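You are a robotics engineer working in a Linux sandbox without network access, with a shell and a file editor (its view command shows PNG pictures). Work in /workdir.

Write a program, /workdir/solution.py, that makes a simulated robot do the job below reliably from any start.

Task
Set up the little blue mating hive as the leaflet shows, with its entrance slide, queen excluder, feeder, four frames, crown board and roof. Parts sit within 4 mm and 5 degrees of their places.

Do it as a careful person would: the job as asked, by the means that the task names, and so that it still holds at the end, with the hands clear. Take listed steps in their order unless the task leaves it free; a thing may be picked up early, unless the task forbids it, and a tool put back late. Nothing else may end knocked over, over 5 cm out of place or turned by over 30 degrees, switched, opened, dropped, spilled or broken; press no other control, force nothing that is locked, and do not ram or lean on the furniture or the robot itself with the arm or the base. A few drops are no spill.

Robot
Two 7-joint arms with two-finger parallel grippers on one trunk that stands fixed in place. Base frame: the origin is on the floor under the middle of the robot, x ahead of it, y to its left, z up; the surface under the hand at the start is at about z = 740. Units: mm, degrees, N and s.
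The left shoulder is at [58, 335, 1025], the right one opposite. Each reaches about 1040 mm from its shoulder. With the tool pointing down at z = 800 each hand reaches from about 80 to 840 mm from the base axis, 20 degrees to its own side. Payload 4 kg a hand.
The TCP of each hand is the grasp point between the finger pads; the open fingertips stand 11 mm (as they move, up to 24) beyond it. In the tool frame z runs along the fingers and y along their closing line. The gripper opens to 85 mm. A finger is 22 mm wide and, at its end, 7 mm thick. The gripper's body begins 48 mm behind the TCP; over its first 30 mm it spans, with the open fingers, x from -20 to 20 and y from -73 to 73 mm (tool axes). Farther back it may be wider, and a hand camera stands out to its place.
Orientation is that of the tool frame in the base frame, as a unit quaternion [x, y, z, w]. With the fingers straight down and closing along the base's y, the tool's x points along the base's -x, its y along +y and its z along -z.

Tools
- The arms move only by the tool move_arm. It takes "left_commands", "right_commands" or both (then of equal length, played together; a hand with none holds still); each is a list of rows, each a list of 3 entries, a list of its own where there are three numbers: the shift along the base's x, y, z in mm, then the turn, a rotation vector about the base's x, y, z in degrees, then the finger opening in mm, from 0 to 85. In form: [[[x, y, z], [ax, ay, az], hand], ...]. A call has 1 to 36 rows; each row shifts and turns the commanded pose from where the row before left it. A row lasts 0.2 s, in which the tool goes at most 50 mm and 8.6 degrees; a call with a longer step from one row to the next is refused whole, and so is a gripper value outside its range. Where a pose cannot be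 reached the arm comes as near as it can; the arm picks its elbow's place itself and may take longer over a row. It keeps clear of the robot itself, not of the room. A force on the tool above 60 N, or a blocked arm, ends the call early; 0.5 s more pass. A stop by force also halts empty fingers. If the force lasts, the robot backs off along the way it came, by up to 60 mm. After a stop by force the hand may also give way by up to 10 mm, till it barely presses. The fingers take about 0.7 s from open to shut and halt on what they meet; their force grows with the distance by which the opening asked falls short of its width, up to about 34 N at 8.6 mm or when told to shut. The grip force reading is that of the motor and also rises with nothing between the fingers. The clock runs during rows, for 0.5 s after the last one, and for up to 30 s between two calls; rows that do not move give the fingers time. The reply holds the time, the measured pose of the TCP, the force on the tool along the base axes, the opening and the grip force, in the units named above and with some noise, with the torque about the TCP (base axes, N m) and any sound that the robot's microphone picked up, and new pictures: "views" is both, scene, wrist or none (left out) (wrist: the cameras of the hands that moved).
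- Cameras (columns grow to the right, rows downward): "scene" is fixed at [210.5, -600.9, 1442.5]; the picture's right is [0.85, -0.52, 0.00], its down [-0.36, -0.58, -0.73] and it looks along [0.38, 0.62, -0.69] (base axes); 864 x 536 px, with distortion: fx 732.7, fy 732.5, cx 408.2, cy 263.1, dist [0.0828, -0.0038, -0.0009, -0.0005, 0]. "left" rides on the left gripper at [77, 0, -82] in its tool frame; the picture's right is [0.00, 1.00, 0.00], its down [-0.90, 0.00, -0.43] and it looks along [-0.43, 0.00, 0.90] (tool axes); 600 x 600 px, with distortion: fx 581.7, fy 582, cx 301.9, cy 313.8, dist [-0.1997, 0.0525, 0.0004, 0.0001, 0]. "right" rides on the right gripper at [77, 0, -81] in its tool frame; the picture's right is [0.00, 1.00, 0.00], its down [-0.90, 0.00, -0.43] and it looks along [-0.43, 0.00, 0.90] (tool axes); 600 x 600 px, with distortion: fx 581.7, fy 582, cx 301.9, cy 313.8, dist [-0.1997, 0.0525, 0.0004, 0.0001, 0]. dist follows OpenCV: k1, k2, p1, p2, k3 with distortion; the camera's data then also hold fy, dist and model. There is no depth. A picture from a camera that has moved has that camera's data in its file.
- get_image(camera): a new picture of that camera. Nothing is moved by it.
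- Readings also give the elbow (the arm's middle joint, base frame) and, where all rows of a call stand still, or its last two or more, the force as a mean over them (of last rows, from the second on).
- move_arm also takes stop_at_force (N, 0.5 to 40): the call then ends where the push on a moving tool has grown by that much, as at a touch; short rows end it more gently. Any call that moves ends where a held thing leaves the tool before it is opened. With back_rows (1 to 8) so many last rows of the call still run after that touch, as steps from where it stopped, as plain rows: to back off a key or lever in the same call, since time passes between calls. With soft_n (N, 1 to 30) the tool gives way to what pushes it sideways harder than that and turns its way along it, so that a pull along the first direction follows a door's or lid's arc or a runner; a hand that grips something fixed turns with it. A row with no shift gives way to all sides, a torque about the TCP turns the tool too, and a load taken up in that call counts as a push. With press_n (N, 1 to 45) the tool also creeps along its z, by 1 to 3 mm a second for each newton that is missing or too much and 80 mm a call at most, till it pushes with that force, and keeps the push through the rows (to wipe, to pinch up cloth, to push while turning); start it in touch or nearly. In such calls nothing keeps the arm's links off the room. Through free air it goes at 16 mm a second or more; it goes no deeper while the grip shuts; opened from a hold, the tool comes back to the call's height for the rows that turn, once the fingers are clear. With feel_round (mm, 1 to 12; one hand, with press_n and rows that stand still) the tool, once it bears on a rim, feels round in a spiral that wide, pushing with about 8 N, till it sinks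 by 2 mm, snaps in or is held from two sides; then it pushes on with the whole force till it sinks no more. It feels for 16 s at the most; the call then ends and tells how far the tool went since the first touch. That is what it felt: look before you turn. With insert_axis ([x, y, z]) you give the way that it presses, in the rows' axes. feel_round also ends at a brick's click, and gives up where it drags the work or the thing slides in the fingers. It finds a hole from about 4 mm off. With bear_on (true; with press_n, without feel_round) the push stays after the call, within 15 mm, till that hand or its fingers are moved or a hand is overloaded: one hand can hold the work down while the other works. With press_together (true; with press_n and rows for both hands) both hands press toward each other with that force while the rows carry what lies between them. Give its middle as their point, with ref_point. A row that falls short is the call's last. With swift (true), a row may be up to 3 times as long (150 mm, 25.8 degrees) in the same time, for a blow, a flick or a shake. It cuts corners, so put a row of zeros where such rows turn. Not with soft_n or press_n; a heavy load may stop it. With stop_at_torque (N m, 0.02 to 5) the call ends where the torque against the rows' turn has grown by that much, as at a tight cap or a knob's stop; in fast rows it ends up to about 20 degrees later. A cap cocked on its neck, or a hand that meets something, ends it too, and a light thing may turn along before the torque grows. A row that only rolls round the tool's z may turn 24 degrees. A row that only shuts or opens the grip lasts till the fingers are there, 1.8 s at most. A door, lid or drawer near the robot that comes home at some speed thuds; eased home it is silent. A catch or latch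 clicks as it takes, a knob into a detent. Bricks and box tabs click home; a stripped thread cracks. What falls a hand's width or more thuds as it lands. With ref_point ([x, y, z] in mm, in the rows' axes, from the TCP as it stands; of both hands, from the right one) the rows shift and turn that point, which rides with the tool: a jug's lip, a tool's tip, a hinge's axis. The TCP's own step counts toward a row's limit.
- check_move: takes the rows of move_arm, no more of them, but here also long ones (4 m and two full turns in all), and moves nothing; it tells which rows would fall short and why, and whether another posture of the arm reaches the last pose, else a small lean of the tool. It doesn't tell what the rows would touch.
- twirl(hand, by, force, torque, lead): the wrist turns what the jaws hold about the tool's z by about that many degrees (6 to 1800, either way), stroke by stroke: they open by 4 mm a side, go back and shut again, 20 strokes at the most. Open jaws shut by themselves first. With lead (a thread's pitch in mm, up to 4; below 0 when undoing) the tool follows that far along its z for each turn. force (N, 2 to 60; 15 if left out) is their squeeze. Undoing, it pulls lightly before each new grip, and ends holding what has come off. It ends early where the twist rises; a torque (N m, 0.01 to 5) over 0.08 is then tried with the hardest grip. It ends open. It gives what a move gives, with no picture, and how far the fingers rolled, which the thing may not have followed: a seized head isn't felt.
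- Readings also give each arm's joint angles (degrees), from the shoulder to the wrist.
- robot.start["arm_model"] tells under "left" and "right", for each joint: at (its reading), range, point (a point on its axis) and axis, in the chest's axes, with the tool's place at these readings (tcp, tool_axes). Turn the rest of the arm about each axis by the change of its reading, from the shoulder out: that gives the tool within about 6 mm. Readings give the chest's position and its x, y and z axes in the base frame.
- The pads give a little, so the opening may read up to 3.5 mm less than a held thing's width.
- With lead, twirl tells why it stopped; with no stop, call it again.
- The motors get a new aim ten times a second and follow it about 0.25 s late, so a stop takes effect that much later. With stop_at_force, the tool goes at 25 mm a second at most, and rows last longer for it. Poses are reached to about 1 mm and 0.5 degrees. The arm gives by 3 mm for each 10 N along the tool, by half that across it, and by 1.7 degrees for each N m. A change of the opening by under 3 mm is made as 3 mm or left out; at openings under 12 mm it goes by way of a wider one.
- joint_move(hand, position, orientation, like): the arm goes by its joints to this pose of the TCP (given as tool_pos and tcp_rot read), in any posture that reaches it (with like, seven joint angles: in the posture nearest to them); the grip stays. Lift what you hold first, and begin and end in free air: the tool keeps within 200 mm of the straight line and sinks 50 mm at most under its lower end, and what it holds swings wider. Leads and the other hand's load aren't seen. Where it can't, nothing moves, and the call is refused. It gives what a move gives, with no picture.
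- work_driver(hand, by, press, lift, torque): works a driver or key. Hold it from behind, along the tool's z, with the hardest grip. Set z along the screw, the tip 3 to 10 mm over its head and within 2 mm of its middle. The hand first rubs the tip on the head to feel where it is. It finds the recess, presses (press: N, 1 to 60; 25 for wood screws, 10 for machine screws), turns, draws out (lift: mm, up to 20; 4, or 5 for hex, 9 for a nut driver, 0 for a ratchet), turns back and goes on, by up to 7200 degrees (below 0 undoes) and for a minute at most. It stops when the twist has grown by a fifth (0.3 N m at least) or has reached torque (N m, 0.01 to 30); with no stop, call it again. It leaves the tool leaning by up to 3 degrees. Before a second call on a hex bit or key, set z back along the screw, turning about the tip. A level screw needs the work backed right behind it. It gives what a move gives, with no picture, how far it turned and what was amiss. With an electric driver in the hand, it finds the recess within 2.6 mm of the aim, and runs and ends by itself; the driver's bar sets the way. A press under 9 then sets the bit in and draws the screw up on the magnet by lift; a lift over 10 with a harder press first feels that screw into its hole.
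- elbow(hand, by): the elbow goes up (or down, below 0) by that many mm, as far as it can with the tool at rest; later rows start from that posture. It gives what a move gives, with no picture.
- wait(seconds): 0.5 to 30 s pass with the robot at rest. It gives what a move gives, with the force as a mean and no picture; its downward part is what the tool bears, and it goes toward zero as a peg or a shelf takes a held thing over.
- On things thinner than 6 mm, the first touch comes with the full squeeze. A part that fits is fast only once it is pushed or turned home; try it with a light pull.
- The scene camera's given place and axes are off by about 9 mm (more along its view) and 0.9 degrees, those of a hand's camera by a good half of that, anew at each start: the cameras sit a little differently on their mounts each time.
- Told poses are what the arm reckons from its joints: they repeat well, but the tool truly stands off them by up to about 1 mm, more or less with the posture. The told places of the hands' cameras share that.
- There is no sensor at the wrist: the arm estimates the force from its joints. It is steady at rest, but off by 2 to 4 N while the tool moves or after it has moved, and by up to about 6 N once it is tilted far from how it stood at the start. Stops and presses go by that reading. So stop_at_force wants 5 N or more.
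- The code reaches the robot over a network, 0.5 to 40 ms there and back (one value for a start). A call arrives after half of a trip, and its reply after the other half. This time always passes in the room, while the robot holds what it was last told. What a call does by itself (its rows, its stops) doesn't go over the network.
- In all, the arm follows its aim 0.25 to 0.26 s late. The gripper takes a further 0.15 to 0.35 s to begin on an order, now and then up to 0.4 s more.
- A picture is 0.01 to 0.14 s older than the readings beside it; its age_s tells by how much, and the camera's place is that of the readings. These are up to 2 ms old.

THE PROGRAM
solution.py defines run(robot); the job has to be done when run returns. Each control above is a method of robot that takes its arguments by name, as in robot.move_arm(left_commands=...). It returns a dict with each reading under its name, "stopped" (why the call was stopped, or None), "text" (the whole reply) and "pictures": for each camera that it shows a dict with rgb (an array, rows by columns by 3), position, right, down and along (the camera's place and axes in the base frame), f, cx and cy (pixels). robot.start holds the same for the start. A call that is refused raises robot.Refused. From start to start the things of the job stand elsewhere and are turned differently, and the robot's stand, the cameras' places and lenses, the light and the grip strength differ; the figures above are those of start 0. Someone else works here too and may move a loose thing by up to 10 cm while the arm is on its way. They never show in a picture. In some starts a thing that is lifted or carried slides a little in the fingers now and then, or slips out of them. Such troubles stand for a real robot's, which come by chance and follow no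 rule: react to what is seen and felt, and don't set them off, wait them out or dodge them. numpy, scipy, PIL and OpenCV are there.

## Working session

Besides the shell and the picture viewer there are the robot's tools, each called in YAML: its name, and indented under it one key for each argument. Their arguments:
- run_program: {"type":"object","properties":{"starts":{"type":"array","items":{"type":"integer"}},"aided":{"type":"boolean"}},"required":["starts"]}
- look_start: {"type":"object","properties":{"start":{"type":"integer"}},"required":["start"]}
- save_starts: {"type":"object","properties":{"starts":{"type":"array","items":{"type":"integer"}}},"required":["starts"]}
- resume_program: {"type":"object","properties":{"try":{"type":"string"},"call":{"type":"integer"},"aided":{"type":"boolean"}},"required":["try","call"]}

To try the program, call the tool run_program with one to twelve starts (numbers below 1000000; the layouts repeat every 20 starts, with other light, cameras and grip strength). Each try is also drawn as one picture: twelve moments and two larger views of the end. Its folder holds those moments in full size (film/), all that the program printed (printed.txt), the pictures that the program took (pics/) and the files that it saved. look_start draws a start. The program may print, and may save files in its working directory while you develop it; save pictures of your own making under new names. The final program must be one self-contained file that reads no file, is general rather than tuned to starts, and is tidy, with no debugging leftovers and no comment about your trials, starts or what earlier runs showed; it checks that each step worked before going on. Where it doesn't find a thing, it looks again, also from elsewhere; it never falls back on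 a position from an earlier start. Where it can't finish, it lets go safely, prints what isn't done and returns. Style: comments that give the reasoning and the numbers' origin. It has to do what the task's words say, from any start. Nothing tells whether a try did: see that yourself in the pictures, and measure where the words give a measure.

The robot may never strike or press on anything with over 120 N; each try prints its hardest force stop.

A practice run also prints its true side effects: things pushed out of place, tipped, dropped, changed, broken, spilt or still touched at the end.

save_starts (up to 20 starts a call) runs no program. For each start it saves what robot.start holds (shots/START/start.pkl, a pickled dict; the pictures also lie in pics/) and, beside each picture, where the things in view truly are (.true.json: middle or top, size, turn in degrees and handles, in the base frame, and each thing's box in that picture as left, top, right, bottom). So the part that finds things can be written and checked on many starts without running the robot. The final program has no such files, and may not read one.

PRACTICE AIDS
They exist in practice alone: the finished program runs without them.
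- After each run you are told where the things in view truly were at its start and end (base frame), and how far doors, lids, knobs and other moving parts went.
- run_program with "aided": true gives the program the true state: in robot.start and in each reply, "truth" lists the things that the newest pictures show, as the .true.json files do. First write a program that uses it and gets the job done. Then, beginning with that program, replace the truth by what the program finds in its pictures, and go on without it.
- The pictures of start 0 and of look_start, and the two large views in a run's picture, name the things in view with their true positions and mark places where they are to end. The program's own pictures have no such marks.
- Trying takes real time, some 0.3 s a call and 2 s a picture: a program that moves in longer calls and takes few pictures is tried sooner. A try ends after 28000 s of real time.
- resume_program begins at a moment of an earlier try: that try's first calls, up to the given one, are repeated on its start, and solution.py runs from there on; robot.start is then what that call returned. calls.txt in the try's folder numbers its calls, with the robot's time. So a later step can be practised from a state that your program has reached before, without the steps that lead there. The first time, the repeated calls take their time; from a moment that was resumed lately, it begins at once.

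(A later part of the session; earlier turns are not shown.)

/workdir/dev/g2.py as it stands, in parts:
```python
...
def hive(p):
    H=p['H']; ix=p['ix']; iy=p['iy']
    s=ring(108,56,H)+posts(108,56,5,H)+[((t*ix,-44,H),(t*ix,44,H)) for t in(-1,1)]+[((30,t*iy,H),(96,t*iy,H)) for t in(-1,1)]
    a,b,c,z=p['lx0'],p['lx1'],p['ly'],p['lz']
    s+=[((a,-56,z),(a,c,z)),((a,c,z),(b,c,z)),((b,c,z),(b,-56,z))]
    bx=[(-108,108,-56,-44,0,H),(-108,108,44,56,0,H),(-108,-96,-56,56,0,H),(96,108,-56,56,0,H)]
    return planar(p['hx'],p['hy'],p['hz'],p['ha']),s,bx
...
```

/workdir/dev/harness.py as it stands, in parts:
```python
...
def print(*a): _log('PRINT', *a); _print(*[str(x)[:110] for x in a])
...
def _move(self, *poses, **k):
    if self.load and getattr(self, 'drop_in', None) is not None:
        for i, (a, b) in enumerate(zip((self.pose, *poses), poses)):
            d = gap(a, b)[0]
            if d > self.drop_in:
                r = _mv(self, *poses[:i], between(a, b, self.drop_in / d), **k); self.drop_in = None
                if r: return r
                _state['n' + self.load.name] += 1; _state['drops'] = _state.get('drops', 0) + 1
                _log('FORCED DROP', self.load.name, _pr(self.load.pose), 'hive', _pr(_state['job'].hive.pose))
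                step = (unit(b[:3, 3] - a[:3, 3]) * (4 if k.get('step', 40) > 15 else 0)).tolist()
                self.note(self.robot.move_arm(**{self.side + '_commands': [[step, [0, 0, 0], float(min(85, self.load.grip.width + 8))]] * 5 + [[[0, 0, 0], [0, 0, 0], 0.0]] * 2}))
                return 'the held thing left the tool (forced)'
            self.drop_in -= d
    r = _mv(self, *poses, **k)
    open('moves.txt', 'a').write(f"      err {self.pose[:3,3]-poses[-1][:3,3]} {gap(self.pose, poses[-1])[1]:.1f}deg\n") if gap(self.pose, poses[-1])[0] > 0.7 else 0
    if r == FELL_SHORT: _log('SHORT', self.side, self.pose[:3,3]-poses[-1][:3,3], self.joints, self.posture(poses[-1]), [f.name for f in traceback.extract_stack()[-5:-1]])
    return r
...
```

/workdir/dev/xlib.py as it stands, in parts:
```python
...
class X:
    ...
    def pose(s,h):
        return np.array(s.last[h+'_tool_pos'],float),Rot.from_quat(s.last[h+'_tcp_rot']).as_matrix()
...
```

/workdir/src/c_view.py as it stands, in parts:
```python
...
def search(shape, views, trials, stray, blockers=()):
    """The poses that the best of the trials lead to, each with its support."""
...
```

run_program:
  starts: [1,2,3,5,6,8,13,15,16,17,18,19]
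  aided: true

```text
start 1: the program ran to its end; ended at 1324 s after 774 calls; force stops 0; side effects: none; picture: runs/021_start1/film.png
truly, at the start (base frame, mm): mating hive middle [581.0, 148.0, 801.0], turned 98.0 degrees; entrance slide middle [431.0, -289.0, 747.0], turned -79.0 degrees; queen excluder middle [623.0, -286.0, 796.0], turned -88.0 degrees; fondant feeder middle [491.0, -98.0, 796.0], turned -151.0 degrees; foundation frame middle [618.0, -75.0, 792.0], turned -88.0 degrees; foundation frame middle [619.0, -125.0, 792.0], turned -88.0 degrees; foundation frame middle [620.0, -175.0, 792.0], turned -88.0 degrees; foundation frame middle [622.0, -225.0, 792.0], turned -88.0 degrees; crown board middle [456.0, 448.0, 759.0], turned -95.0 degrees; hive roof middle [613.0, 434.0, 781.0], turned -95.0 degrees; mating hive fittings board middle [556.0, -182.0, 758.0], turned -88.0 degrees; mating hive parts board middle [541.0, 441.0, 744.0], turned -95.0 degrees
truly, at the end (base frame, mm): mating hive middle [530.0, 107.0, 801.0], turned -90.0 degrees; entrance slide middle [473.0, 153.0, 787.0], turned -90.0 degrees; queen excluder middle [542.0, 67.0, 800.0], turned -90.0 degrees; fondant feeder middle [541.0, 37.0, 800.0], turned -91.0 degrees; foundation frame middle [542.0, 183.0, 806.0], turned -90.0 degrees; foundation frame middle [547.0, 152.0, 861.0], turned 96.0 degrees; foundation frame middle [620.0, -175.0, 792.0], turned -88.0 degrees; foundation frame middle [622.0, -225.0, 792.0], turned -88.0 degrees; crown board middle [456.0, 448.0, 759.0], turned -95.0 degrees; hive roof middle [613.0, 434.0, 781.0], turned -95.0 degrees; mating hive leaflet middle [876.0, 215.0, 873.0], turned -92.0 degrees;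 mating hive parts board middle [541.0, 441.0, 744.0], turned -95.0 degrees; mating hive fittings board middle [556.0, -182.0, 758.0], turned -88.0 degrees
o home: stopped in row 5 (left hand): the force on the tool changed by as much as was asked
The frame did not go home: stopped in row 6 (left hand): the force on the tool changed by as much as was asked
The frame did not go home: stopped in row 6 (left hand): the force on the tool changed by as much as was asked
The frame did not go home: stopped in row 6 (left hand): the force on the tool changed by as much as was asked
Trying again: the frame would not go in
The frame did not go home: stopped in row 5 (left hand): the force on the tool changed by as much as was asked
The frame did not go home: stopped in row 6 (left hand): the force on the tool changed by as much as was asked
The frame did not go home: stopped in row 5 (left hand): the force on the tool changed by as much as was asked
The frame did not go home: stopped in row 5 (left hand): the force on the tool changed by as much as was asked
Trying again: the frame would not go in
The frame did not go home: stopped in row 6 (left hand): the force on the tool changed by as much as was asked
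The frame did not go home: stopped in row 6 (left hand): the force on the tool changed by as much as was asked
The frame did not go home: stopped in row 6 (left hand): the force on the tool changed by as much as was asked
The frame did not go home: stopped in row 6 (left hand): the force on the tool changed by as much as was asked
Trying again: the frame would not go in
The frame did not go home: stopped in row 6 (left hand): the force on the tool changed by as much as was asked
The frame did not go home: stopped in row 6 (left hand): the force on the tool changed by as much as was asked
The frame did not go home: stopped in row 6 (left hand): the force on the tool changed by as much as was asked
The frame did not go home: stopped in row 6 (left hand): the force on the tool changed by as much as was asked
Trying again: the frame would not go in
The frame did not go home: stopped in row 6 (left hand): the force on the tool changed by as much as was asked
The frame did not go home: stopped in row 6 (left hand): the force on the tool changed by as much as was asked
The frame did not go home: stopped in row 6 (left hand): the force on the tool changed by as much as was asked
The frame did not go home: stopped in row 6 (left hand): the force on the tool changed by as much as was asked
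Trying again: the frame would not go in
Trying again: the left arm was stopped: the held thing left the tool (forced)
DEV dev stop in find

start 2: the program ran to its end; ended at 886 s after 462 calls; force stops 0; side effects: none; picture: runs/021_start2/film.png
truly, at the start (base frame, mm): mating hive middle [596.0, -29.0, 801.0], turned -95.0 degrees; entrance slide middle [402.0, -334.0, 761.0], turned -56.0 degrees; queen excluder middle [551.0, -422.0, 796.0], turned -91.0 degrees; fondant feeder middle [418.0, -254.0, 796.0], turned -91.0 degrees; foundation frame middle [554.0, -211.0, 792.0], turned -91.0 degrees; foundation frame middle [553.0, -261.0, 792.0], turned -91.0 degrees; foundation frame middle [553.0, -311.0, 792.0], turned -91.0 degrees; foundation frame middle [552.0, -361.0, 792.0], turned -91.0 degrees; crown board middle [396.0, 243.0, 759.0], turned -88.0 degrees; hive roof middle [553.0, 247.0, 781.0], turned -88.0 degrees; mating hive parts board middle [481.0, 245.0, 744.0], turned -88.0 degrees; mating hive fittings board middle [488.0, -315.0, 758.0], turned -91.0 degrees
truly, at the end (base frame, mm): hive roof middle [468.0, 0.0, 871.0], turned -89.0 degrees; mating hive fittings board middle [488.0, -315.0, 758.0], turned -91.0 degrees; mating hive parts board middle [480.0, 249.0, 744.0], turned -89.0 degrees
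Trying again: the right arm was stopped: the held thing left the tool (forced)
Trying again: the queen excluder was not seen in the hand
Trying again: the right arm was stopped: the held thing left the tool (forced)
Trying again: the right arm was stopped: the held thing left the tool (forced)
The hive is set up.

start 3: the program ran to its end; ended at 614 s after 244 calls; force stops 0; side effects: hive frame1 on the floor; picture: runs/021_start3/film.png
truly, at the start (base frame, mm): mating hive middle [526.0, 26.0, 801.0], turned 162.0 degrees; entrance slide middle [446.0, -264.0, 752.0], turned 32.0 degrees; queen excluder middle [546.0, -380.0, 796.0], turned -94.0 degrees; fondant feeder middle [396.0, -172.0, 796.0], turned 73.0 degrees; foundation frame middle [561.0, -169.0, 792.0], turned -94.0 degrees; foundation frame middle [557.0, -219.0, 792.0], turned -94.0 degrees; foundation frame middle [554.0, -269.0, 792.0], turned -94.0 degrees; foundation frame middle [551.0, -319.0, 792.0], turned -94.0 degrees; crown board middle [412.0, 330.0, 759.0], turned -83.0 degrees; hive roof middle [568.0, 348.0, 781.0], turned -83.0 degrees; mating hive parts board middle [496.0, 340.0, 744.0], turned -83.0 degrees; mating hive fittings board middle [489.0, -269.0, 758.0], turned -94.0 degrees; mating hive leaflet middle [835.0, -33.0, 873.0], turned -81.0 degrees
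truly, at the end (base frame, mm): mating hive middle [463.0, 16.0, 801.0], turned -90.0 degrees; entrance slide middle [405.0, 60.0, 787.0], turned -90.0 degrees; queen excluder middle [474.0, -24.0, 800.0], turned -90.0 degrees; fondant feeder middle [474.0, -56.0, 800.0], turned 90.0 degrees; foundation frame middle [557.0, -220.0, 792.0], turned -94.0 degrees; foundation frame middle [554.0, -269.0, 792.0], turned -94.0 degrees; foundation frame middle [550.0, -319.0, 792.0], turned -94.0 degrees; crown board middle [412.0, 330.0, 759.0], turned -83.0 degrees; hive roof middle [568.0, 348.0, 781.0], turned -83.0 degrees; mating hive fittings board middle [489.0, -270.0, 758.0], turned -94.0 degrees; mating hive parts board middle [496.0, 340.0, 744.0], turned -83.0 degrees; mating hive leaflet middle [835.0, -33.0, 873.0], turned -81.0 degrees
Trying again: the right arm was stopped: the held thing left the tool (forced)
Trying again: the right arm was stopped: the held thing left the tool (forced)
DEV dev stop in find

start 5: the program ran to its end; ended at 2025 s after 948 calls; force stops 0; side effects: hive frame4 is still touched; picture: runs/021_start5/film.png
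truly, at the start (base frame, mm): mating hive middle [456.0, 0.0, 801.0], turned -34.0 degrees; entrance slide middle [420.0, -326.0, 752.0], turned -46.0 degrees; queen excluder middle [510.0, -421.0, 796.0], turned -90.0 degrees; fondant feeder middle [400.0, -186.0, 796.0], turned -34.0 degrees; foundation frame middle [510.0, -210.0, 792.0], turned -90.0 degrees; foundation frame middle [510.0, -260.0, 792.0], turned -90.0 degrees; foundation frame middle [510.0, -310.0, 792.0], turned -90.0 degrees; foundation frame middle [510.0, -360.0, 792.0], turned -90.0 degrees; crown board middle [359.0, 285.0, 759.0], turned -92.0 degrees; hive roof middle [516.0, 280.0, 781.0], turned -92.0 degrees; mating hive fittings board middle [445.0, -315.0, 758.0], turned -90.0 degrees; mating hive leaflet middle [784.0, -14.0, 873.0], turned -99.0 degrees; mating hive parts board middle [444.0, 282.0, 744.0], turned -92.0 degrees
truly, at the end (base frame, mm): mating hive middle [489.0, 6.0, 801.0], turned -90.0 degrees; entrance slide middle [432.0, 50.0, 787.0], turned -90.0 degrees; queen excluder middle [501.0, -35.0, 800.0], turned 90.0 degrees; fondant feeder middle [500.0, -65.0, 800.0], turned -91.0 degrees; foundation frame middle [500.0, 82.0, 806.0], turned -90.0 degrees; foundation frame middle [500.0, 51.0, 806.0], turned -90.0 degrees; foundation frame middle [500.0, 20.0, 806.0], turned 90.0 degrees; foundation frame middle [499.0, 20.0, 911.0], turned -90.0 degrees; crown board middle [359.0, 285.0, 759.0], turned -92.0 degrees; hive roof middle [516.0, 280.0, 781.0], turned -92.0 degrees; mating hive leaflet middle [784.0, -14.0, 873.0], turned -99.0 degrees; mating hive parts board middle [444.0, 282.0, 744.0], turned -92.0 degrees; mating hive fittings board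 middle [445.0, -315.0, 758.0], turned -90.0 degrees
Trying again: the right arm was stopped: the held thing left the tool (forced)
Trying again: the grip on the queen excluder failed: the fingers hold 50.5 mm
The feeder did not go home: stopped in row 6 (right hand): the force on the tool changed by as much as was ask
Trying again: the right arm was stopped: the held thing left the tool (forced)
Trying again: the right arm was stopped: the held thing left the tool (forced)
Trying again: the frame was not seen in the hand
Trying again: the left arm cannot reach the seat of the frame
Trying again: the frame was not seen in the hand
Trying again: the frame was not seen in the hand
The frame did not go home: stopped in row 6 (right hand): the force on the tool changed by as much as was aske
The frame did not go home: stopped in row 6 (right hand): the force on the tool changed by as much as was aske
The frame did not go home: stopped in row 6 (right hand): the force on the tool changed by as much as was aske
The frame did not go home: stopped in row 6 (right hand): the force on the tool changed by as much as was aske
Trying again: the frame would not go in
The frame did not go home: stopped in row 6 (right hand): the force on the tool changed by as much as was aske
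The frame did not go home: stopped in row 6 (right hand): the force on the tool changed by as much as was aske
The frame did not go home: stopped in row 6 (right hand): the force on the tool changed by as much as was aske
The frame did not go home: stopped in row 6 (right hand): the force on the tool changed by as much as was aske
Trying again: the frame would not go in
The frame did not go home: stopped in row 6 (right hand): the force on the tool changed by as much as was aske
The frame did not go home: stopped in row 6 (right hand): the force on the tool changed by as much as was aske
The frame did not go home: stopped in row 6 (right hand): the force on the tool changed by as much as was aske
The frame did not go home: stopped in row 6 (right hand): the force on the tool changed by as much as was aske
Trying again: the frame would not go in
DEV dev stop

start 6: the program ran to its end; ended at 968 s after 469 calls; force stops 0; side effects: none; picture: runs/021_start6/film.png
truly, at the start (base frame, mm): mating hive middle [567.0, -38.0, 801.0], turned -90.0 degrees; entrance slide middle [467.0, -341.0, 752.0], turned -70.0 degrees; queen excluder middle [560.0, -421.0, 796.0], turned -90.0 degrees; fondant feeder middle [454.0, -209.0, 796.0], turned -90.0 degrees; foundation frame middle [560.0, -210.0, 792.0], turned -90.0 degrees; foundation frame middle [560.0, -260.0, 792.0], turned -90.0 degrees; foundation frame middle [560.0, -310.0, 792.0], turned -90.0 degrees; foundation frame middle [560.0, -360.0, 792.0], turned -90.0 degrees; crown board middle [398.0, 254.0, 759.0], turned -84.0 degrees; hive roof middle [555.0, 269.0, 781.0], turned -84.0 degrees; mating hive leaflet middle [808.0, -8.0, 873.0], turned -76.0 degrees; mating hive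 fittings board middle [495.0, -315.0, 758.0], turned -90.0 degrees; mating hive parts board middle [483.0, 262.0, 744.0], turned -84.0 degrees
truly, at the end (base frame, mm): mating hive middle [470.0, -13.0, 801.0], turned -90.0 degrees; entrance slide middle [412.0, 31.0, 787.0], turned -90.0 degrees; hive roof middle [481.0, -14.0, 871.0], turned -90.0 degrees; mating hive fittings board middle [495.0, -315.0, 758.0], turned -90.0 degrees; mating hive parts board middle [483.0, 262.0, 744.0], turned -84.0 degrees
Trying again: the right arm was stopped: the held thing left the tool (forced)
Trying again: the feeder has slipped out
Trying again: the right arm was stopped: the held thing left the tool (forced)
The hive is set up.

start 8: the program ran to its end; ended at 805 s after 296 calls; force stops 0; side effects: none; picture: runs/021_start8/film.png
truly, at the start (base frame, mm): mating hive middle [666.0, 86.0, 801.0], turned -17.0 degrees; entrance slide middle [487.0, -305.0, 752.0], turned 94.0 degrees; queen excluder middle [637.0, -303.0, 796.0], turned -95.0 degrees; fondant feeder middle [537.0, -133.0, 796.0], turned 53.0 degrees; foundation frame middle [654.0, -93.0, 792.0], turned -95.0 degrees; foundation frame middle [650.0, -142.0, 792.0], turned -95.0 degrees; foundation frame middle [646.0, -192.0, 792.0], turned -95.0 degrees; foundation frame middle [642.0, -242.0, 792.0], turned -95.0 degrees; crown board middle [498.0, 373.0, 759.0], turned -87.0 degrees; hive roof middle [655.0, 381.0, 781.0], turned -87.0 degrees; mating hive fittings board middle [581.0, -192.0, 758.0], turned -95.0 degrees; mating hive parts board middle [583.0, 377.0, 744.0], turned -87.0 degrees
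truly, at the end (base frame, mm): mating hive middle [555.0, 81.0, 801.0], turned -90.0 degrees; entrance slide middle [497.0, 126.0, 787.0], turned -90.0 degrees; queen excluder middle [779.0, -69.0, 751.0], turned -179.0 degrees; fondant feeder middle [537.0, -133.0, 796.0], turned 53.0 degrees; foundation frame middle [654.0, -93.0, 792.0], turned -95.0 degrees; foundation frame middle [650.0, -142.0, 792.0], turned -95.0 degrees; foundation frame middle [646.0, -192.0, 792.0], turned -94.0 degrees; foundation frame middle [642.0, -242.0, 792.0], turned -95.0 degrees; crown board middle [498.0, 373.0, 759.0], turned -87.0 degrees; hive roof middle [655.0, 381.0, 781.0], turned -87.0 degrees; mating hive leaflet middle [908.0, 39.0, 873.0], turned -89.0 degrees; mating hive fittings board middle [581.0, -192.0, 758.0], turned -95.0 degrees; mating hive parts board middle [583.0, 377.0, 744.0], turned -87.0 degrees
Trying again: the hive is not where it was
Trying again: the right arm was stopped: the held thing left the tool (forced)
Trying again: no grip was found for the queen excluder
Trying again: no grip was found for the queen excluder
Trying again: no grip was found for the queen excluder
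Trying again: no grip was found for the queen excluder
Trying again: no grip was found for the queen excluder
Trying again: no grip was found for the queen excluder
Trying again: no grip was found for the queen excluder
Trying again: no grip was found for the queen excluder
Trying again: no grip was found for the queen excluder
DEV dev stop

start 13: the program ran to its end; ended at 1374 s after 512 calls; force stops 0; side effects: hive frame2 on the floor; picture: runs/021_start13/film.png
truly, at the start (base frame, mm): mating hive middle [543.0, 48.0, 801.0], turned -171.0 degrees; entrance slide middle [496.0, -300.0, 752.0], turned -48.0 degrees; queen excluder middle [588.0, -329.0, 796.0], turned -94.0 degrees; fondant feeder middle [500.0, -126.0, 796.0], turned -165.0 degrees; foundation frame middle [603.0, -118.0, 792.0], turned -94.0 degrees; foundation frame middle [599.0, -168.0, 792.0], turned -94.0 degrees; foundation frame middle [596.0, -218.0, 792.0], turned -94.0 degrees; foundation frame middle [592.0, -268.0, 792.0], turned -94.0 degrees; crown board middle [463.0, 366.0, 759.0], turned -88.0 degrees; hive roof middle [682.0, 334.0, 779.0], turned -86.0 degrees; mating hive parts board middle [548.0, 370.0, 744.0], turned -88.0 degrees; mating hive fittings board middle [530.0, -218.0, 758.0], turned -94.0 degrees; mating hive leaflet middle [878.0, 93.0, 873.0], turned -92.0 degrees
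truly, at the end (base frame, mm): mating hive middle [505.0, 78.0, 801.0], turned -90.0 degrees; entrance slide middle [448.0, 124.0, 787.0], turned -90.0 degrees; queen excluder middle [516.0, 38.0, 800.0], turned -90.0 degrees; fondant feeder middle [517.0, 8.0, 800.0], turned -90.0 degrees; foundation frame middle [607.0, -118.0, 792.0], turned -93.0 degrees; foundation frame middle [0.0, -305.0, 7.0], turned -162.0 degrees; foundation frame middle [516.0, 153.0, 806.0], turned -90.0 degrees; foundation frame middle [592.0, -281.0, 792.0], turned -94.0 degrees; crown board middle [463.0, 366.0, 759.0], turned -88.0 degrees; hive roof middle [682.0, 334.0, 779.0], turned -86.0 degrees; mating hive fittings board middle [530.0, -218.0, 758.0], turned -94.0 degrees
Trying again: the right arm was stopped: the held thing left the tool (forced)
Trying again: the feeder is not where it was
Trying again: the grip on the frame failed: stopped in row 3 (right hand): the force on the tool changed by as
Trying again: the grip on the frame failed: stopped in row 3 (right hand): the force on the tool changed by as
Trying again: the right arm was stopped: the held thing left the tool (forced)
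Trying again: the left arm was stopped: stopped in row 22 (left hand): the held thing left the tool; the comma
Trying again: the right arm was stopped: the held thing left the tool (forced)
DEV dev stop in find

start 15: the program ran to its end; ended at 938 s after 515 calls; force stops 0; side effects: none; picture: runs/021_start15/film.png
truly, at the start (base frame, mm): mating hive middle [531.0, 90.0, 801.0], turned -103.0 degrees; entrance slide middle [354.0, -214.0, 752.0], turned -123.0 degrees; queen excluder middle [515.0, -328.0, 796.0], turned -89.0 degrees; fondant feeder middle [349.0, -109.0, 796.0], turned -157.0 degrees; foundation frame middle [511.0, -117.0, 792.0], turned -89.0 degrees; foundation frame middle [512.0, -167.0, 792.0], turned -89.0 degrees; foundation frame middle [513.0, -217.0, 792.0], turned -89.0 degrees; foundation frame middle [514.0, -267.0, 792.0], turned -89.0 degrees; crown board middle [367.0, 392.0, 759.0], turned -90.0 degrees; hive roof middle [524.0, 391.0, 781.0], turned -90.0 degrees; mating hive fittings board middle [448.0, -223.0, 758.0], turned -89.0 degrees
truly, at the end (base frame, mm): mating hive middle [460.0, 43.0, 801.0], turned -90.0 degrees; entrance slide middle [402.0, 89.0, 787.0], turned -90.0 degrees; hive roof middle [471.0, 42.0, 871.0], turned -90.0 degrees; mating hive parts board middle [452.0, 391.0, 744.0], turned -90.0 degrees; mating hive fittings board middle [450.0, -228.0, 758.0], turned -88.0 degrees
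Trying again: the right arm was stopped: the held thing left the tool (forced)
Trying again: the grip on the queen excluder failed: the fingers hold 0.0 mm
Trying again: the right arm was stopped: the held thing left the tool (forced)
Trying again: the right arm was stopped: the held thing left the tool (forced)
The frame did not go home: stopped in row 5 (right hand): the force on the tool changed by as much as was aske
The frame did not go home: stopped in row 5 (right hand): the force on the tool changed by as much as was aske
The hive is set up.

start 16: the program ran to its end; ended at 1276 s after 444 calls; force stops 0; side effects: none; picture: runs/021_start16/film.png
truly, at the start (base frame, mm): mating hive middle [424.0, 38.0, 801.0], turned 53.0 degrees; entrance slide middle [415.0, -384.0, 750.0], turned 169.0 degrees; queen excluder middle [510.0, -371.0, 796.0], turned -90.0 degrees; fondant feeder middle [386.0, -211.0, 796.0], turned -19.0 degrees; foundation frame middle [510.0, -160.0, 792.0], turned -90.0 degrees; foundation frame middle [510.0, -210.0, 792.0], turned -90.0 degrees; foundation frame middle [510.0, -260.0, 792.0], turned -90.0 degrees; foundation frame middle [510.0, -310.0, 792.0], turned -90.0 degrees; crown board middle [346.0, 311.0, 759.0], turned 73.0 degrees; hive roof middle [517.0, 325.0, 781.0], turned -90.0 degrees; mating hive fittings board middle [445.0, -265.0, 758.0], turned -90.0 degrees; mating hive parts board middle [445.0, 325.0, 744.0], turned -90.0 degrees; mating hive leaflet middle [761.0, 83.0, 873.0], turned -91.0 degrees
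truly, at the end (base frame, mm): mating hive middle [459.0, 17.0, 801.0], turned -90.0 degrees; entrance slide middle [402.0, 63.0, 787.0], turned -90.0 degrees; queen excluder middle [478.0, -200.0, 789.0], turned -90.0 degrees; fondant feeder middle [366.0, -176.0, 796.0], turned -18.0 degrees; foundation frame middle [510.0, -160.0, 792.0], turned -90.0 degrees; foundation frame middle [510.0, -224.0, 792.0], turned -90.0 degrees; foundation frame middle [510.0, -260.0, 792.0], turned -90.0 degrees; foundation frame middle [510.0, -310.0, 792.0], turned -90.0 degrees; crown board middle [346.0, 311.0, 759.0], turned 73.0 degrees; hive roof middle [515.0, 315.0, 781.0], turned -90.0 degrees; mating hive fittings board middle [445.0, -265.0, 758.0], turned -90.0 degrees; mating hive parts board middle [445.0, 325.0, 744.0], turned -90.0 degrees; mating hive leaflet middle [761.0, 83.0, 873.0], turned -91.0 degrees
Trying again: the left arm was stopped: stopped in row 6 (left hand): the arm was blocked (upper arm on someth
Trying again: the right arm was stopped: the held thing left the tool (forced)
Trying again: the queen excluder is not where it was
Trying again: the queen excluder is not where it was
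Trying again: the queen excluder is not where it was
Trying again: the queen excluder is not where it was
Trying again: the queen excluder is not where it was
Trying again: the queen excluder is not where it was
Trying again: the queen excluder is not where it was
Trying again: the queen excluder is not where it was
Trying again: the queen excluder is not where it was
DEV dev stop

start 17: the program ran to its end; ended at 685 s after 302 calls; force stops 0; side effects: hive frame3 on the floor; picture: runs/021_start17/film.png
truly, at the start (base frame, mm): mating hive middle [439.0, 86.0, 801.0], turned -95.0 degrees; entrance slide middle [350.0, -275.0, 769.0], turned -45.0 degrees; queen excluder middle [480.0, -324.0, 796.0], turned -89.0 degrees; fondant feeder middle [352.0, -101.0, 796.0], turned -63.0 degrees; foundation frame middle [477.0, -113.0, 792.0], turned -89.0 degrees; foundation frame middle [478.0, -163.0, 792.0], turned -89.0 degrees; foundation frame middle [478.0, -213.0, 792.0], turned -89.0 degrees; foundation frame middle [479.0, -263.0, 792.0], turned -89.0 degrees; crown board middle [364.0, 387.0, 759.0], turned -89.0 degrees; hive roof middle [521.0, 391.0, 781.0], turned -89.0 degrees; mating hive fittings board middle [413.0, -219.0, 758.0], turned -89.0 degrees; mating hive parts board middle [449.0, 389.0, 744.0], turned -89.0 degrees
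truly, at the end (base frame, mm): mating hive middle [439.0, 87.0, 801.0], turned -95.0 degrees; entrance slide middle [386.0, 137.0, 787.0], turned -95.0 degrees; queen excluder middle [447.0, 46.0, 800.0], turned -95.0 degrees; fondant feeder middle [444.0, 16.0, 800.0], turned -95.0 degrees; foundation frame middle [457.0, 162.0, 806.0], turned -95.0 degrees; foundation frame middle [453.0, 130.0, 806.0], turned -95.0 degrees; foundation frame middle [-103.0, -858.0, 7.0], turned -149.0 degrees; foundation frame middle [479.0, -263.0, 792.0], turned -89.0 degrees; crown board middle [364.0, 387.0, 759.0], turned -89.0 degrees; hive roof middle [521.0, 391.0, 781.0], turned -89.0 degrees; mating hive fittings board middle [413.0, -219.0, 758.0], turned -89.0 degrees; mating hive parts board middle [449.0, 389.0, 744.0], turned -89.0 degrees
Trying again: the right arm was stopped: the held thing left the tool (forced)
Trying again: the right arm was stopped: the held thing left the tool (forced)
DEV dev stop in find

start 18: the program ran to its end; ended at 1270 s after 600 calls; force stops 0; side effects: none; picture: runs/021_start18/film.png
truly, at the start (base frame, mm): mating hive middle [461.0, -39.0, 801.0], turned -15.0 degrees; entrance slide middle [451.0, -443.0, 749.0], turned 149.0 degrees; queen excluder middle [551.0, -413.0, 796.0], turned -95.0 degrees; fondant feeder middle [473.0, -208.0, 796.0], turned 170.0 degrees; foundation frame middle [569.0, -203.0, 792.0], turned -95.0 degrees; foundation frame middle [564.0, -252.0, 792.0], turned -95.0 degrees; foundation frame middle [560.0, -302.0, 792.0], turned -95.0 degrees; foundation frame middle [556.0, -352.0, 792.0], turned -95.0 degrees; crown board middle [418.0, 281.0, 759.0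], turned -95.0 degrees; hive roof middle [575.0, 268.0, 781.0], turned -95.0 degrees; mating hive fittings board middle [495.0, -302.0, 758.0], turned -95.0 degrees; mating hive leaflet middle [820.0, 76.0, 873.0], turned -98.0 degrees; mating hive parts board middle [503.0, 274.0, 744.0], turned -95.0 degrees
truly, at the end (base frame, mm): mating hive middle [517.0, 5.0, 801.0], turned -66.0 degrees; entrance slide middle [446.0, 22.0, 787.0], turned -66.0 degrees; hive roof middle [528.0, 9.0, 871.0], turned -65.0 degrees; mating hive fittings board middle [495.0, -302.0, 758.0], turned -95.0 degrees; mating hive parts board middle [503.0, 274.0, 744.0], turned -95.0 degrees
Trying again: the right arm was stopped: the held thing left the tool (forced)
Trying again: the queen excluder was not seen in the hand
Trying again: the queen excluder was not seen in the hand
Trying again: the left arm was stopped: it fell short
Trying again: the queen excluder was not seen in the hand
Trying again: the left arm cannot reach the seat of the queen excluder
Trying again: the grip on the queen excluder failed: the fingers hold 0.0 mm
Trying again: the left arm was stopped: the held thing left the tool (forced)
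The hive is set up.

start 19: the program ran to its end; ended at 842 s after 446 calls; force stops 0; side effects: none; picture: runs/021_start19/film.png
truly, at the start (base frame, mm): mating hive middle [603.0, 105.0, 801.0], turned 151.0 degrees; entrance slide middle [513.0, -219.0, 752.0], turned 23.0 degrees; queen excluder middle [675.0, -323.0, 796.0], turned -89.0 degrees; fondant feeder middle [521.0, -95.0, 796.0], turned 40.0 degrees; foundation frame middle [670.0, -112.0, 792.0], turned -89.0 degrees; foundation frame middle [671.0, -162.0, 792.0], turned -89.0 degrees; foundation frame middle [672.0, -212.0, 792.0], turned -89.0 degrees; foundation frame middle [673.0, -262.0, 792.0], turned -89.0 degrees; crown board middle [515.0, 382.0, 759.0], turned -90.0 degrees; hive roof middle [659.0, 396.0, 781.0], turned -89.0 degrees; mating hive parts board middle [587.0, 396.0, 744.0], turned -89.0 degrees; mating hive fittings board middle [607.0, -219.0, 758.0], turned -89.0 degrees
truly, at the end (base frame, mm): mating hive middle [574.0, 110.0, 801.0], turned -90.0 degrees; entrance slide middle [517.0, 156.0, 787.0], turned -90.0 degrees; hive roof middle [585.0, 108.0, 871.0], turned -90.0 degrees; mating hive parts board middle [587.0, 396.0, 744.0], turned -89.0 degrees; mating hive fittings board middle [607.0, -219.0, 758.0], turned -89.0 degrees
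Trying again: the right arm was stopped: the held thing left the tool (forced)
Trying again: the right arm was stopped: the held thing left the tool (forced)
The crown board did not go home: stopped in row 5 (left hand): the force on the tool changed by as much as was
The hive is set up.
```

```bash
cd /workdir; cat > dev/dg.py <<'E'
"""dg.py RUN from to : digest of a log between two call numbers"""
import sys,re
a,b=int(sys.argv[2]),int(sys.argv[3]); w=int(sys.argv[4]) if len(sys.argv)>4 else 150
for l in open(f'/workdir/runs/{sys.argv[1]}/log.txt'):
    m=re.match(r'\[(\d+) \d+s\] *(.*)',l)
    if m and a<=int(m.group(1))<=b:
        t=m.group(2)
        if re.match(r'OK  hive.*see_hive',t) and not re.search(r'moved \[[^\]]*([3-9]|\d\d)\.\d?',t): continue
        t=re.sub(r'stopped in row \d+ \(\w+ hand\): ','',t).replace('the force on the tool changed by as much as was asked','touch').replace('queen ','')
        t=re.sub(r'; the commanded pose.*?(\[|$)',r' \1',t); t=re.sub(r' +',' ',t)
        print(m.group(1),t[:w])
E
grep -h "FORCED DROP" runs/021_*/log.txt /dev/null -H | sed 's/runs.021_start//; s/.log.txt//; s/FORCED DROP//' | cut -c1-150; python3 dev/dg.py 021_start3 222 244;  python3 dev/dg.py 021_start17 280 302
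```

```text
1:[740 1161s]  frame (524.4 148.8 866.1 y89.8 l1.1) hive (540.6 107.0 740.0 y-89.6 l0.0)
13:[131 296s]  queen excluder (532.4 -177.7 869.1 y-90.6 l3.6) hive (517.5 76.2 740.0 y-89.3 l0.0)
13:[418 1005s]  frame (426.6 -224.0 850.0 y-69.8 l52.0) hive (516.4 79.2 740.0 y-89.9 l0.0)
13:[482 1223s]  frame (282.3 -242.6 921.2 y173.7 l112.2) hive (515.3 78.3 740.0 y-90.0 l0.0)
15:[124 281s]  queen excluder (479.4 -199.5 868.0 y-87.4 l2.8) hive (471.5 41.8 740.0 y-89.7 l0.0)
15:[244 549s]  feeder (454.8 -39.0 865.5 y82.3 l0.4) hive (471.3 43.1 740.0 y-90.2 l0.0)
15:[282 607s]  frame (493.7 -68.0 867.0 y-87.9 l1.3) hive (471.2 43.3 740.0 y-90.2 l0.0)
16:[189 407s]  queen excluder (469.1 -204.9 868.1 y-88.7 l3.0) hive (470.1 17.1 740.0 y-90.2 l0.0)
17:[169 348s]  frame (447.5 85.1 867.4 y-92.4 l2.9) hive (450.2 85.6 740.0 y-95.0 l0.0)
17:[268 525s]  frame (478.5 -212.8 861.6 y-89.9 l0.3) hive (450.8 85.8 740.0 y-95.2 l0.0)
18:[120 286s]  queen excluder (524.1 -341.2 867.3 y-94.0 l2.1) hive (480.2 -3.5 740.0 y-89.4 l0.0)
18:[556 1174s]  roof (574.6 268.0 812.6 y85.5 l0.3) hive (527.2 9.4 740.0 y-65.6 l0.0)
19:[190 389s]  frame (608.4 1.2 868.2 y-87.8 l4.6) hive (585.7 109.4 740.0 y-91.2 l0.0)
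19:[270 504s]  frame (671.0 -212.1 857.6 y-88.9 l0.4) hive (584.4 109.7 740.0 y-91.2 l0.0)
2:[123 295s]  queen excluder (471.2 -126.8 866.2 y-89.8 l1.6) hive (469.7 -24.3 740.0 y-90.0 l0.0)
2:[173 380s]  feeder (418.9 -254.5 863.8 y88.7 l0.5) hive (468.5 0.3 740.0 y-88.9 l0.0)
2:[237 500s]  frame (529.4 -164.7 866.9 y-90.2 l1.3) hive (467.9 1.0 740.0 y-88.8 l0.0)
3:[129 296s]  queen excluder (472.7 -62.1 866.7 y-89.7 l1.0) hive (472.2 14.0 740.0 y-89.6 l0.0)
3:[216 453s]  frame (503.6 -49.9 867.6 y-90.9 l2.1) hive (473.2 15.9 740.0 y-88.8 l0.0)
5:[130 286s]  queen excluder (481.6 -164.4 867.5 y-87.8 l3.6) hive (500.5 4.6 740.0 y-89.8 l0.0)
5:[536 1111s]  frame (489.1 -63.3 867.2 y-88.7 l2.2) hive (500.3 5.4 740.0 y-89.9 l0.0)
5:[564 1208s]  frame (532.4 -104.8 961.6 y84.6 l169.2) hive (500.3 5.4 740.0 y-89.9 l0.0)
6:[126 286s]  queen excluder (529.1 -347.4 868.1 y-90.3 l2.6) hive (480.9 -14.1 740.0 y-89.2 l0.0)
6:[219 486s]  feeder (481.6 -85.0 801.5 y90.2 l0.1) hive (481.0 -13.9 740.0 y-89.6 l0.0)
6:[279 596s]  frame (511.2 -139.3 867.0 y-89.1 l2.0) hive (481.2 -13.0 740.0 y-90.0 l0.0)
8:[130 330s]  queen excluder (584.0 -179.8 869.2 y-91.9 l3.6) hive (565.5 80.4 740.0 y-89.7 l0.0)
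224 no frame (494.5 -18.7 855.8 y-89.6 l0.7) 0.44/0.62 moved [-12.4 -1.8 -11.8] [2.4 0.6 1.3] v49 find
224 no frame (556.6 -218.9 747.8 y85.9 l0.0) 0.92/0.97 moved [ 184.8 67. -121.3] [ 1.7 -2.8 176.8] v49 find
224 no frame (556.6 -218.9 747.8 y85.9 l0.0) 0.92/0.97 moved [ 184.8 67. -121.3] [ 1.7 -2.8 176.8] v49 find
224 no frame (556.5 -218.8 748.1 y-93.6 l0.2) 0.94/0.98 moved [ 184.8 66.8 -121. ] [ 1.9 0.9 -2.7] v49 find
224 no frame (556.5 -218.8 748.1 y-93.6 l0.2) 0.94/0.98 moved [ 184.8 66.8 -121. ] [ 1.9 0.9 -2.7] v49 spot
224 no frame (556.6 -218.9 747.8 y85.9 l0.0) 0.92/0.97 moved [ 184.8 67. -121.3] [ 1.7 -2.8 176.8] v49 spot
230 no frame (484.2 -22.0 846.3 y-101.4 l7.4) 0.45/0.58 moved [ -9.1 -11.7 -21.7] [ 1.6 -6.2 -10.5] v52 find
230 no frame (556.4 -219.7 747.3 y86.1 l0.1) 0.91/0.99 moved [ 185.6 66.9 -121.8] [ 1.8 -2.7 177. ] v52 find
230 no frame (556.4 -219.7 747.3 y86.1 l0.1) 0.91/0.99 moved [ 185.6 66.9 -121.8] [ 1.8 -2.7 177. ] v52 find
230 no frame (556.4 -219.7 747.3 y86.1 l0.1) 0.91/0.99 moved [ 185.6 66.9 -121.8] [ 1.8 -2.7 177. ] v52 find
230 no frame (556.4 -219.7 747.3 y86.1 l0.1) 0.91/0.99 moved [ 185.6 66.9 -121.8] [ 1.8 -2.7 177. ] v52 spot
230 no frame (470.2 -19.2 762.8 y-86.2 l2.6) 0.67/0.92 moved [ -13.1 -23.1 -105.6] [3.2 3.2 4.7] v52 spot
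230 no frame (485.2 -9.6 752.9 y-91.6 l12.9) 0.61/0.98 moved [ -23.2 -7.9 -114.8] [11.8 9.2 -1.4] v52 spot
237 no frame (476.6 -13.9 848.5 y-86.5 l10.2) 0.39/0.62 moved [-17. -19.5 -19.7] [-6. 7.5 5. ] v55 find
237 OK frame (524.9 -19.8 791.5 y-88.8 l88.0) 0.71/0.91 moved [-12.9 30.7 -75.2] [89.9 1.2 2.1] v55 spot
244 no frame (519.7 -28.8 799.2 y-92.0 l90.2) 0.69/0.74 moved [9.1 7.3 5.7] [ 2.1 -3.2 -1.7] v58 confirm
244 PRINT DEV dev stop in find
282 no frame (474.8 -199.5 863.3 y-98.9 l5.3) 0.31/0.22 moved [-13.3 -4.4 -18.3] [ 4.9 0.1 -9. ] v60 find
282 no frame (478.0 -261.9 748.0 y90.4 l0.0) 0.88/0.89 moved [ 49.3 -2. -133.4] [ 0.2 -0.5 -179.7] v60 find
282 no frame (478.0 -261.9 748.0 y90.4 l0.0) 0.88/0.89 moved [ 49.3 -2. -133.4] [ 0.2 -0.5 -179.7] v60 find
282 no frame (478.0 -261.9 748.0 y90.4 l0.0) 0.88/0.89 moved [ 49.3 -2. -133.4] [ 0.2 -0.5 -179.7] v60 find
282 no frame (478.0 -261.9 748.0 y90.4 l0.0) 0.88/0.89 moved [ 49.3 -2. -133.4] [ 0.2 -0.5 -179.7] v60 spot
282 no frame (479.0 -257.2 820.3 y-89.6 l173.2) 0.70/0.98 moved [ 44.4 -0.6 -61.2] [179.5 0.5 10.8] v60 spot
282 no frame (478.1 -260.7 750.3 y91.4 l1.1) 0.65/0.96 moved [ 48.1 -1.9 -131.1] [ -0.9 -1.9 -178.7] v60 spot
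282 no frame (483.0 -260.6 750.5 y-89.7 l2.8) 0.64/0.91 moved [ 48. 3. -130.9] [2.2 1. 0.1] v60 spot
282 no frame (475.7 -254.9 821.5 y-69.0 l168.8) 0.61/0.76 moved [ 42.1 -3.9 -59.9] [-174.4 -32.2 -17.1] v60 spot
282 no frame (488.1 -249.0 835.4 y90.3 l164.2) 0.61/0.52 moved [ 36.2 8.7 -46.1] [ -0.4 164.1 -0.2] v60 spot
282 no frame (249.6 -134.7 748.0 y179.7 l0.0) 0.71/0.19 moved [ -78.4 -230.2 -132.3] [ -0.2 -0.4 -90.4] v60 spot
282 no frame (249.6 -134.7 748.0 y-0.2 l0.0) 0.69/0.19 moved [ -78.4 -230.2 -132.3] [-0.4 0.2 89.6] v60 spot
282 no frame (281.9 -209.9 820.7 y-0.1 l153.1) 0.69/0.19 moved [ -3.3 -197.5 -59.7] [108.5 111.2 -19. ] v60 spot
288 no frame (481.6 -240.2 909.5 y-82.1 l14.8) 0.31/0.08 moved [27.3 2.6 28. ] [ -5.7 -13.9 7. ] v63 find
288 no frame (478.3 -262.0 748.0 y90.4 l0.0) 0.77/0.96 moved [ 49.4 -1.7 -133.4] [ 0.2 -0.5 -179.7] v63 spot
288 no frame (478.5 -269.7 747.8 y90.4 l4.8) 0.75/0.89 moved [ 57. -1.5 -133.6] [ 7.7 -1.2 -179.6] v63 spot
288 no frame (476.7 -259.5 751.3 y-89.9 l0.6) 0.73/0.88 moved [ 46.8 -3.2 -130.1] [-0.6 0.5 0. ] v63 spot
288 no frame (479.5 -262.4 750.0 y-89.7 l0.5) 0.63/1.00 moved [ 49.7 -0.5 -131.4] [-0.6 -0.5 0.2] v63 spot
288 no frame (477.5 -259.1 749.3 y90.1 l2.3) 0.62/0.93 moved [ 46.5 -2.5 -132.1] [ 3.2 1.6 180. ] v63 spot
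288 no frame (479.1 11.5 748.0 y124.5 l0.0) 0.67/0.10 moved [-224.1 -0.3 -134. ] [ 0. -0.5 -145.6] v63 spot
288 no frame (469.5 0.4 748.1 y105.2 l0.0) 0.63/0.10 moved [-213. -10. -133.8] [ 0.1 -0.5 -164.9] v63 spot
288 no frame (492.4 21.8 748.0 y144.4 l0.0) 0.64/0.04 moved [-234.4 12.9 -134.1] [ -0.1 -0.4 -125.7] v63 spot
288 no frame (474.5 29.5 748.0 y81.5 l0.0) 0.60/0.06 moved [-242.2 -4.9 -134. ] [ -0.2 0.4 171.3] v63 spot
290 swing_to right True 0.0cpu
296 no frame (469.2 -206.8 859.3 y-91.6 l5.1) 0.37/0.20 moved [ -6.1 -10. -22.2] [-3.2 4.2 -1.6] v66 find
296 no frame (478.7 -262.4 749.9 y-89.8 l0.7) 0.78/0.98 moved [ 49.8 -1.3 -131.5] [-0.4 -0.8 0.1] v66 spot
296 no frame (265.5 -362.9 791.4 y-0.6 l154.4) 0.71/0.87 moved [ 149.7 -214.4 -88.5] [117.8 113.4 -32.1] v66 spot
296 no frame (254.6 -321.9 765.9 y-1.9 l100.0) 0.66/0.97 moved [ 108.8 -225.4 -114.1] [61.2 83.4 43.3] v66 spot
296 no frame (265.5 -382.3 791.9 y179.5 l144.1) 0.69/0.82 moved [ 169.1 -214.5 -88. ] [ 95.7 -107.6 -2. ] v66 spot
296 no frame (258.7 -367.7 803.3 y178.6 l159.7) 0.64/0.88 moved [ 154.5 -221.2 -76.7] [ 109.7 -116.2 5.9] v66 spot
296 OK frame (492.8 -262.6 748.0 y90.8 l0.0) 0.72/0.59 moved [ 50. 12.8 -133.5] [ 0.2 -0.5 -179.3] v66 spot
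302 no frame (479.5 -263.5 748.5 y90.5 l0.8) 0.67/0.99 moved [-0.7 13.4 0.5] [-0.1 0.8 -0.3] v69 confirm
302 PRINT DEV dev stop in find
```

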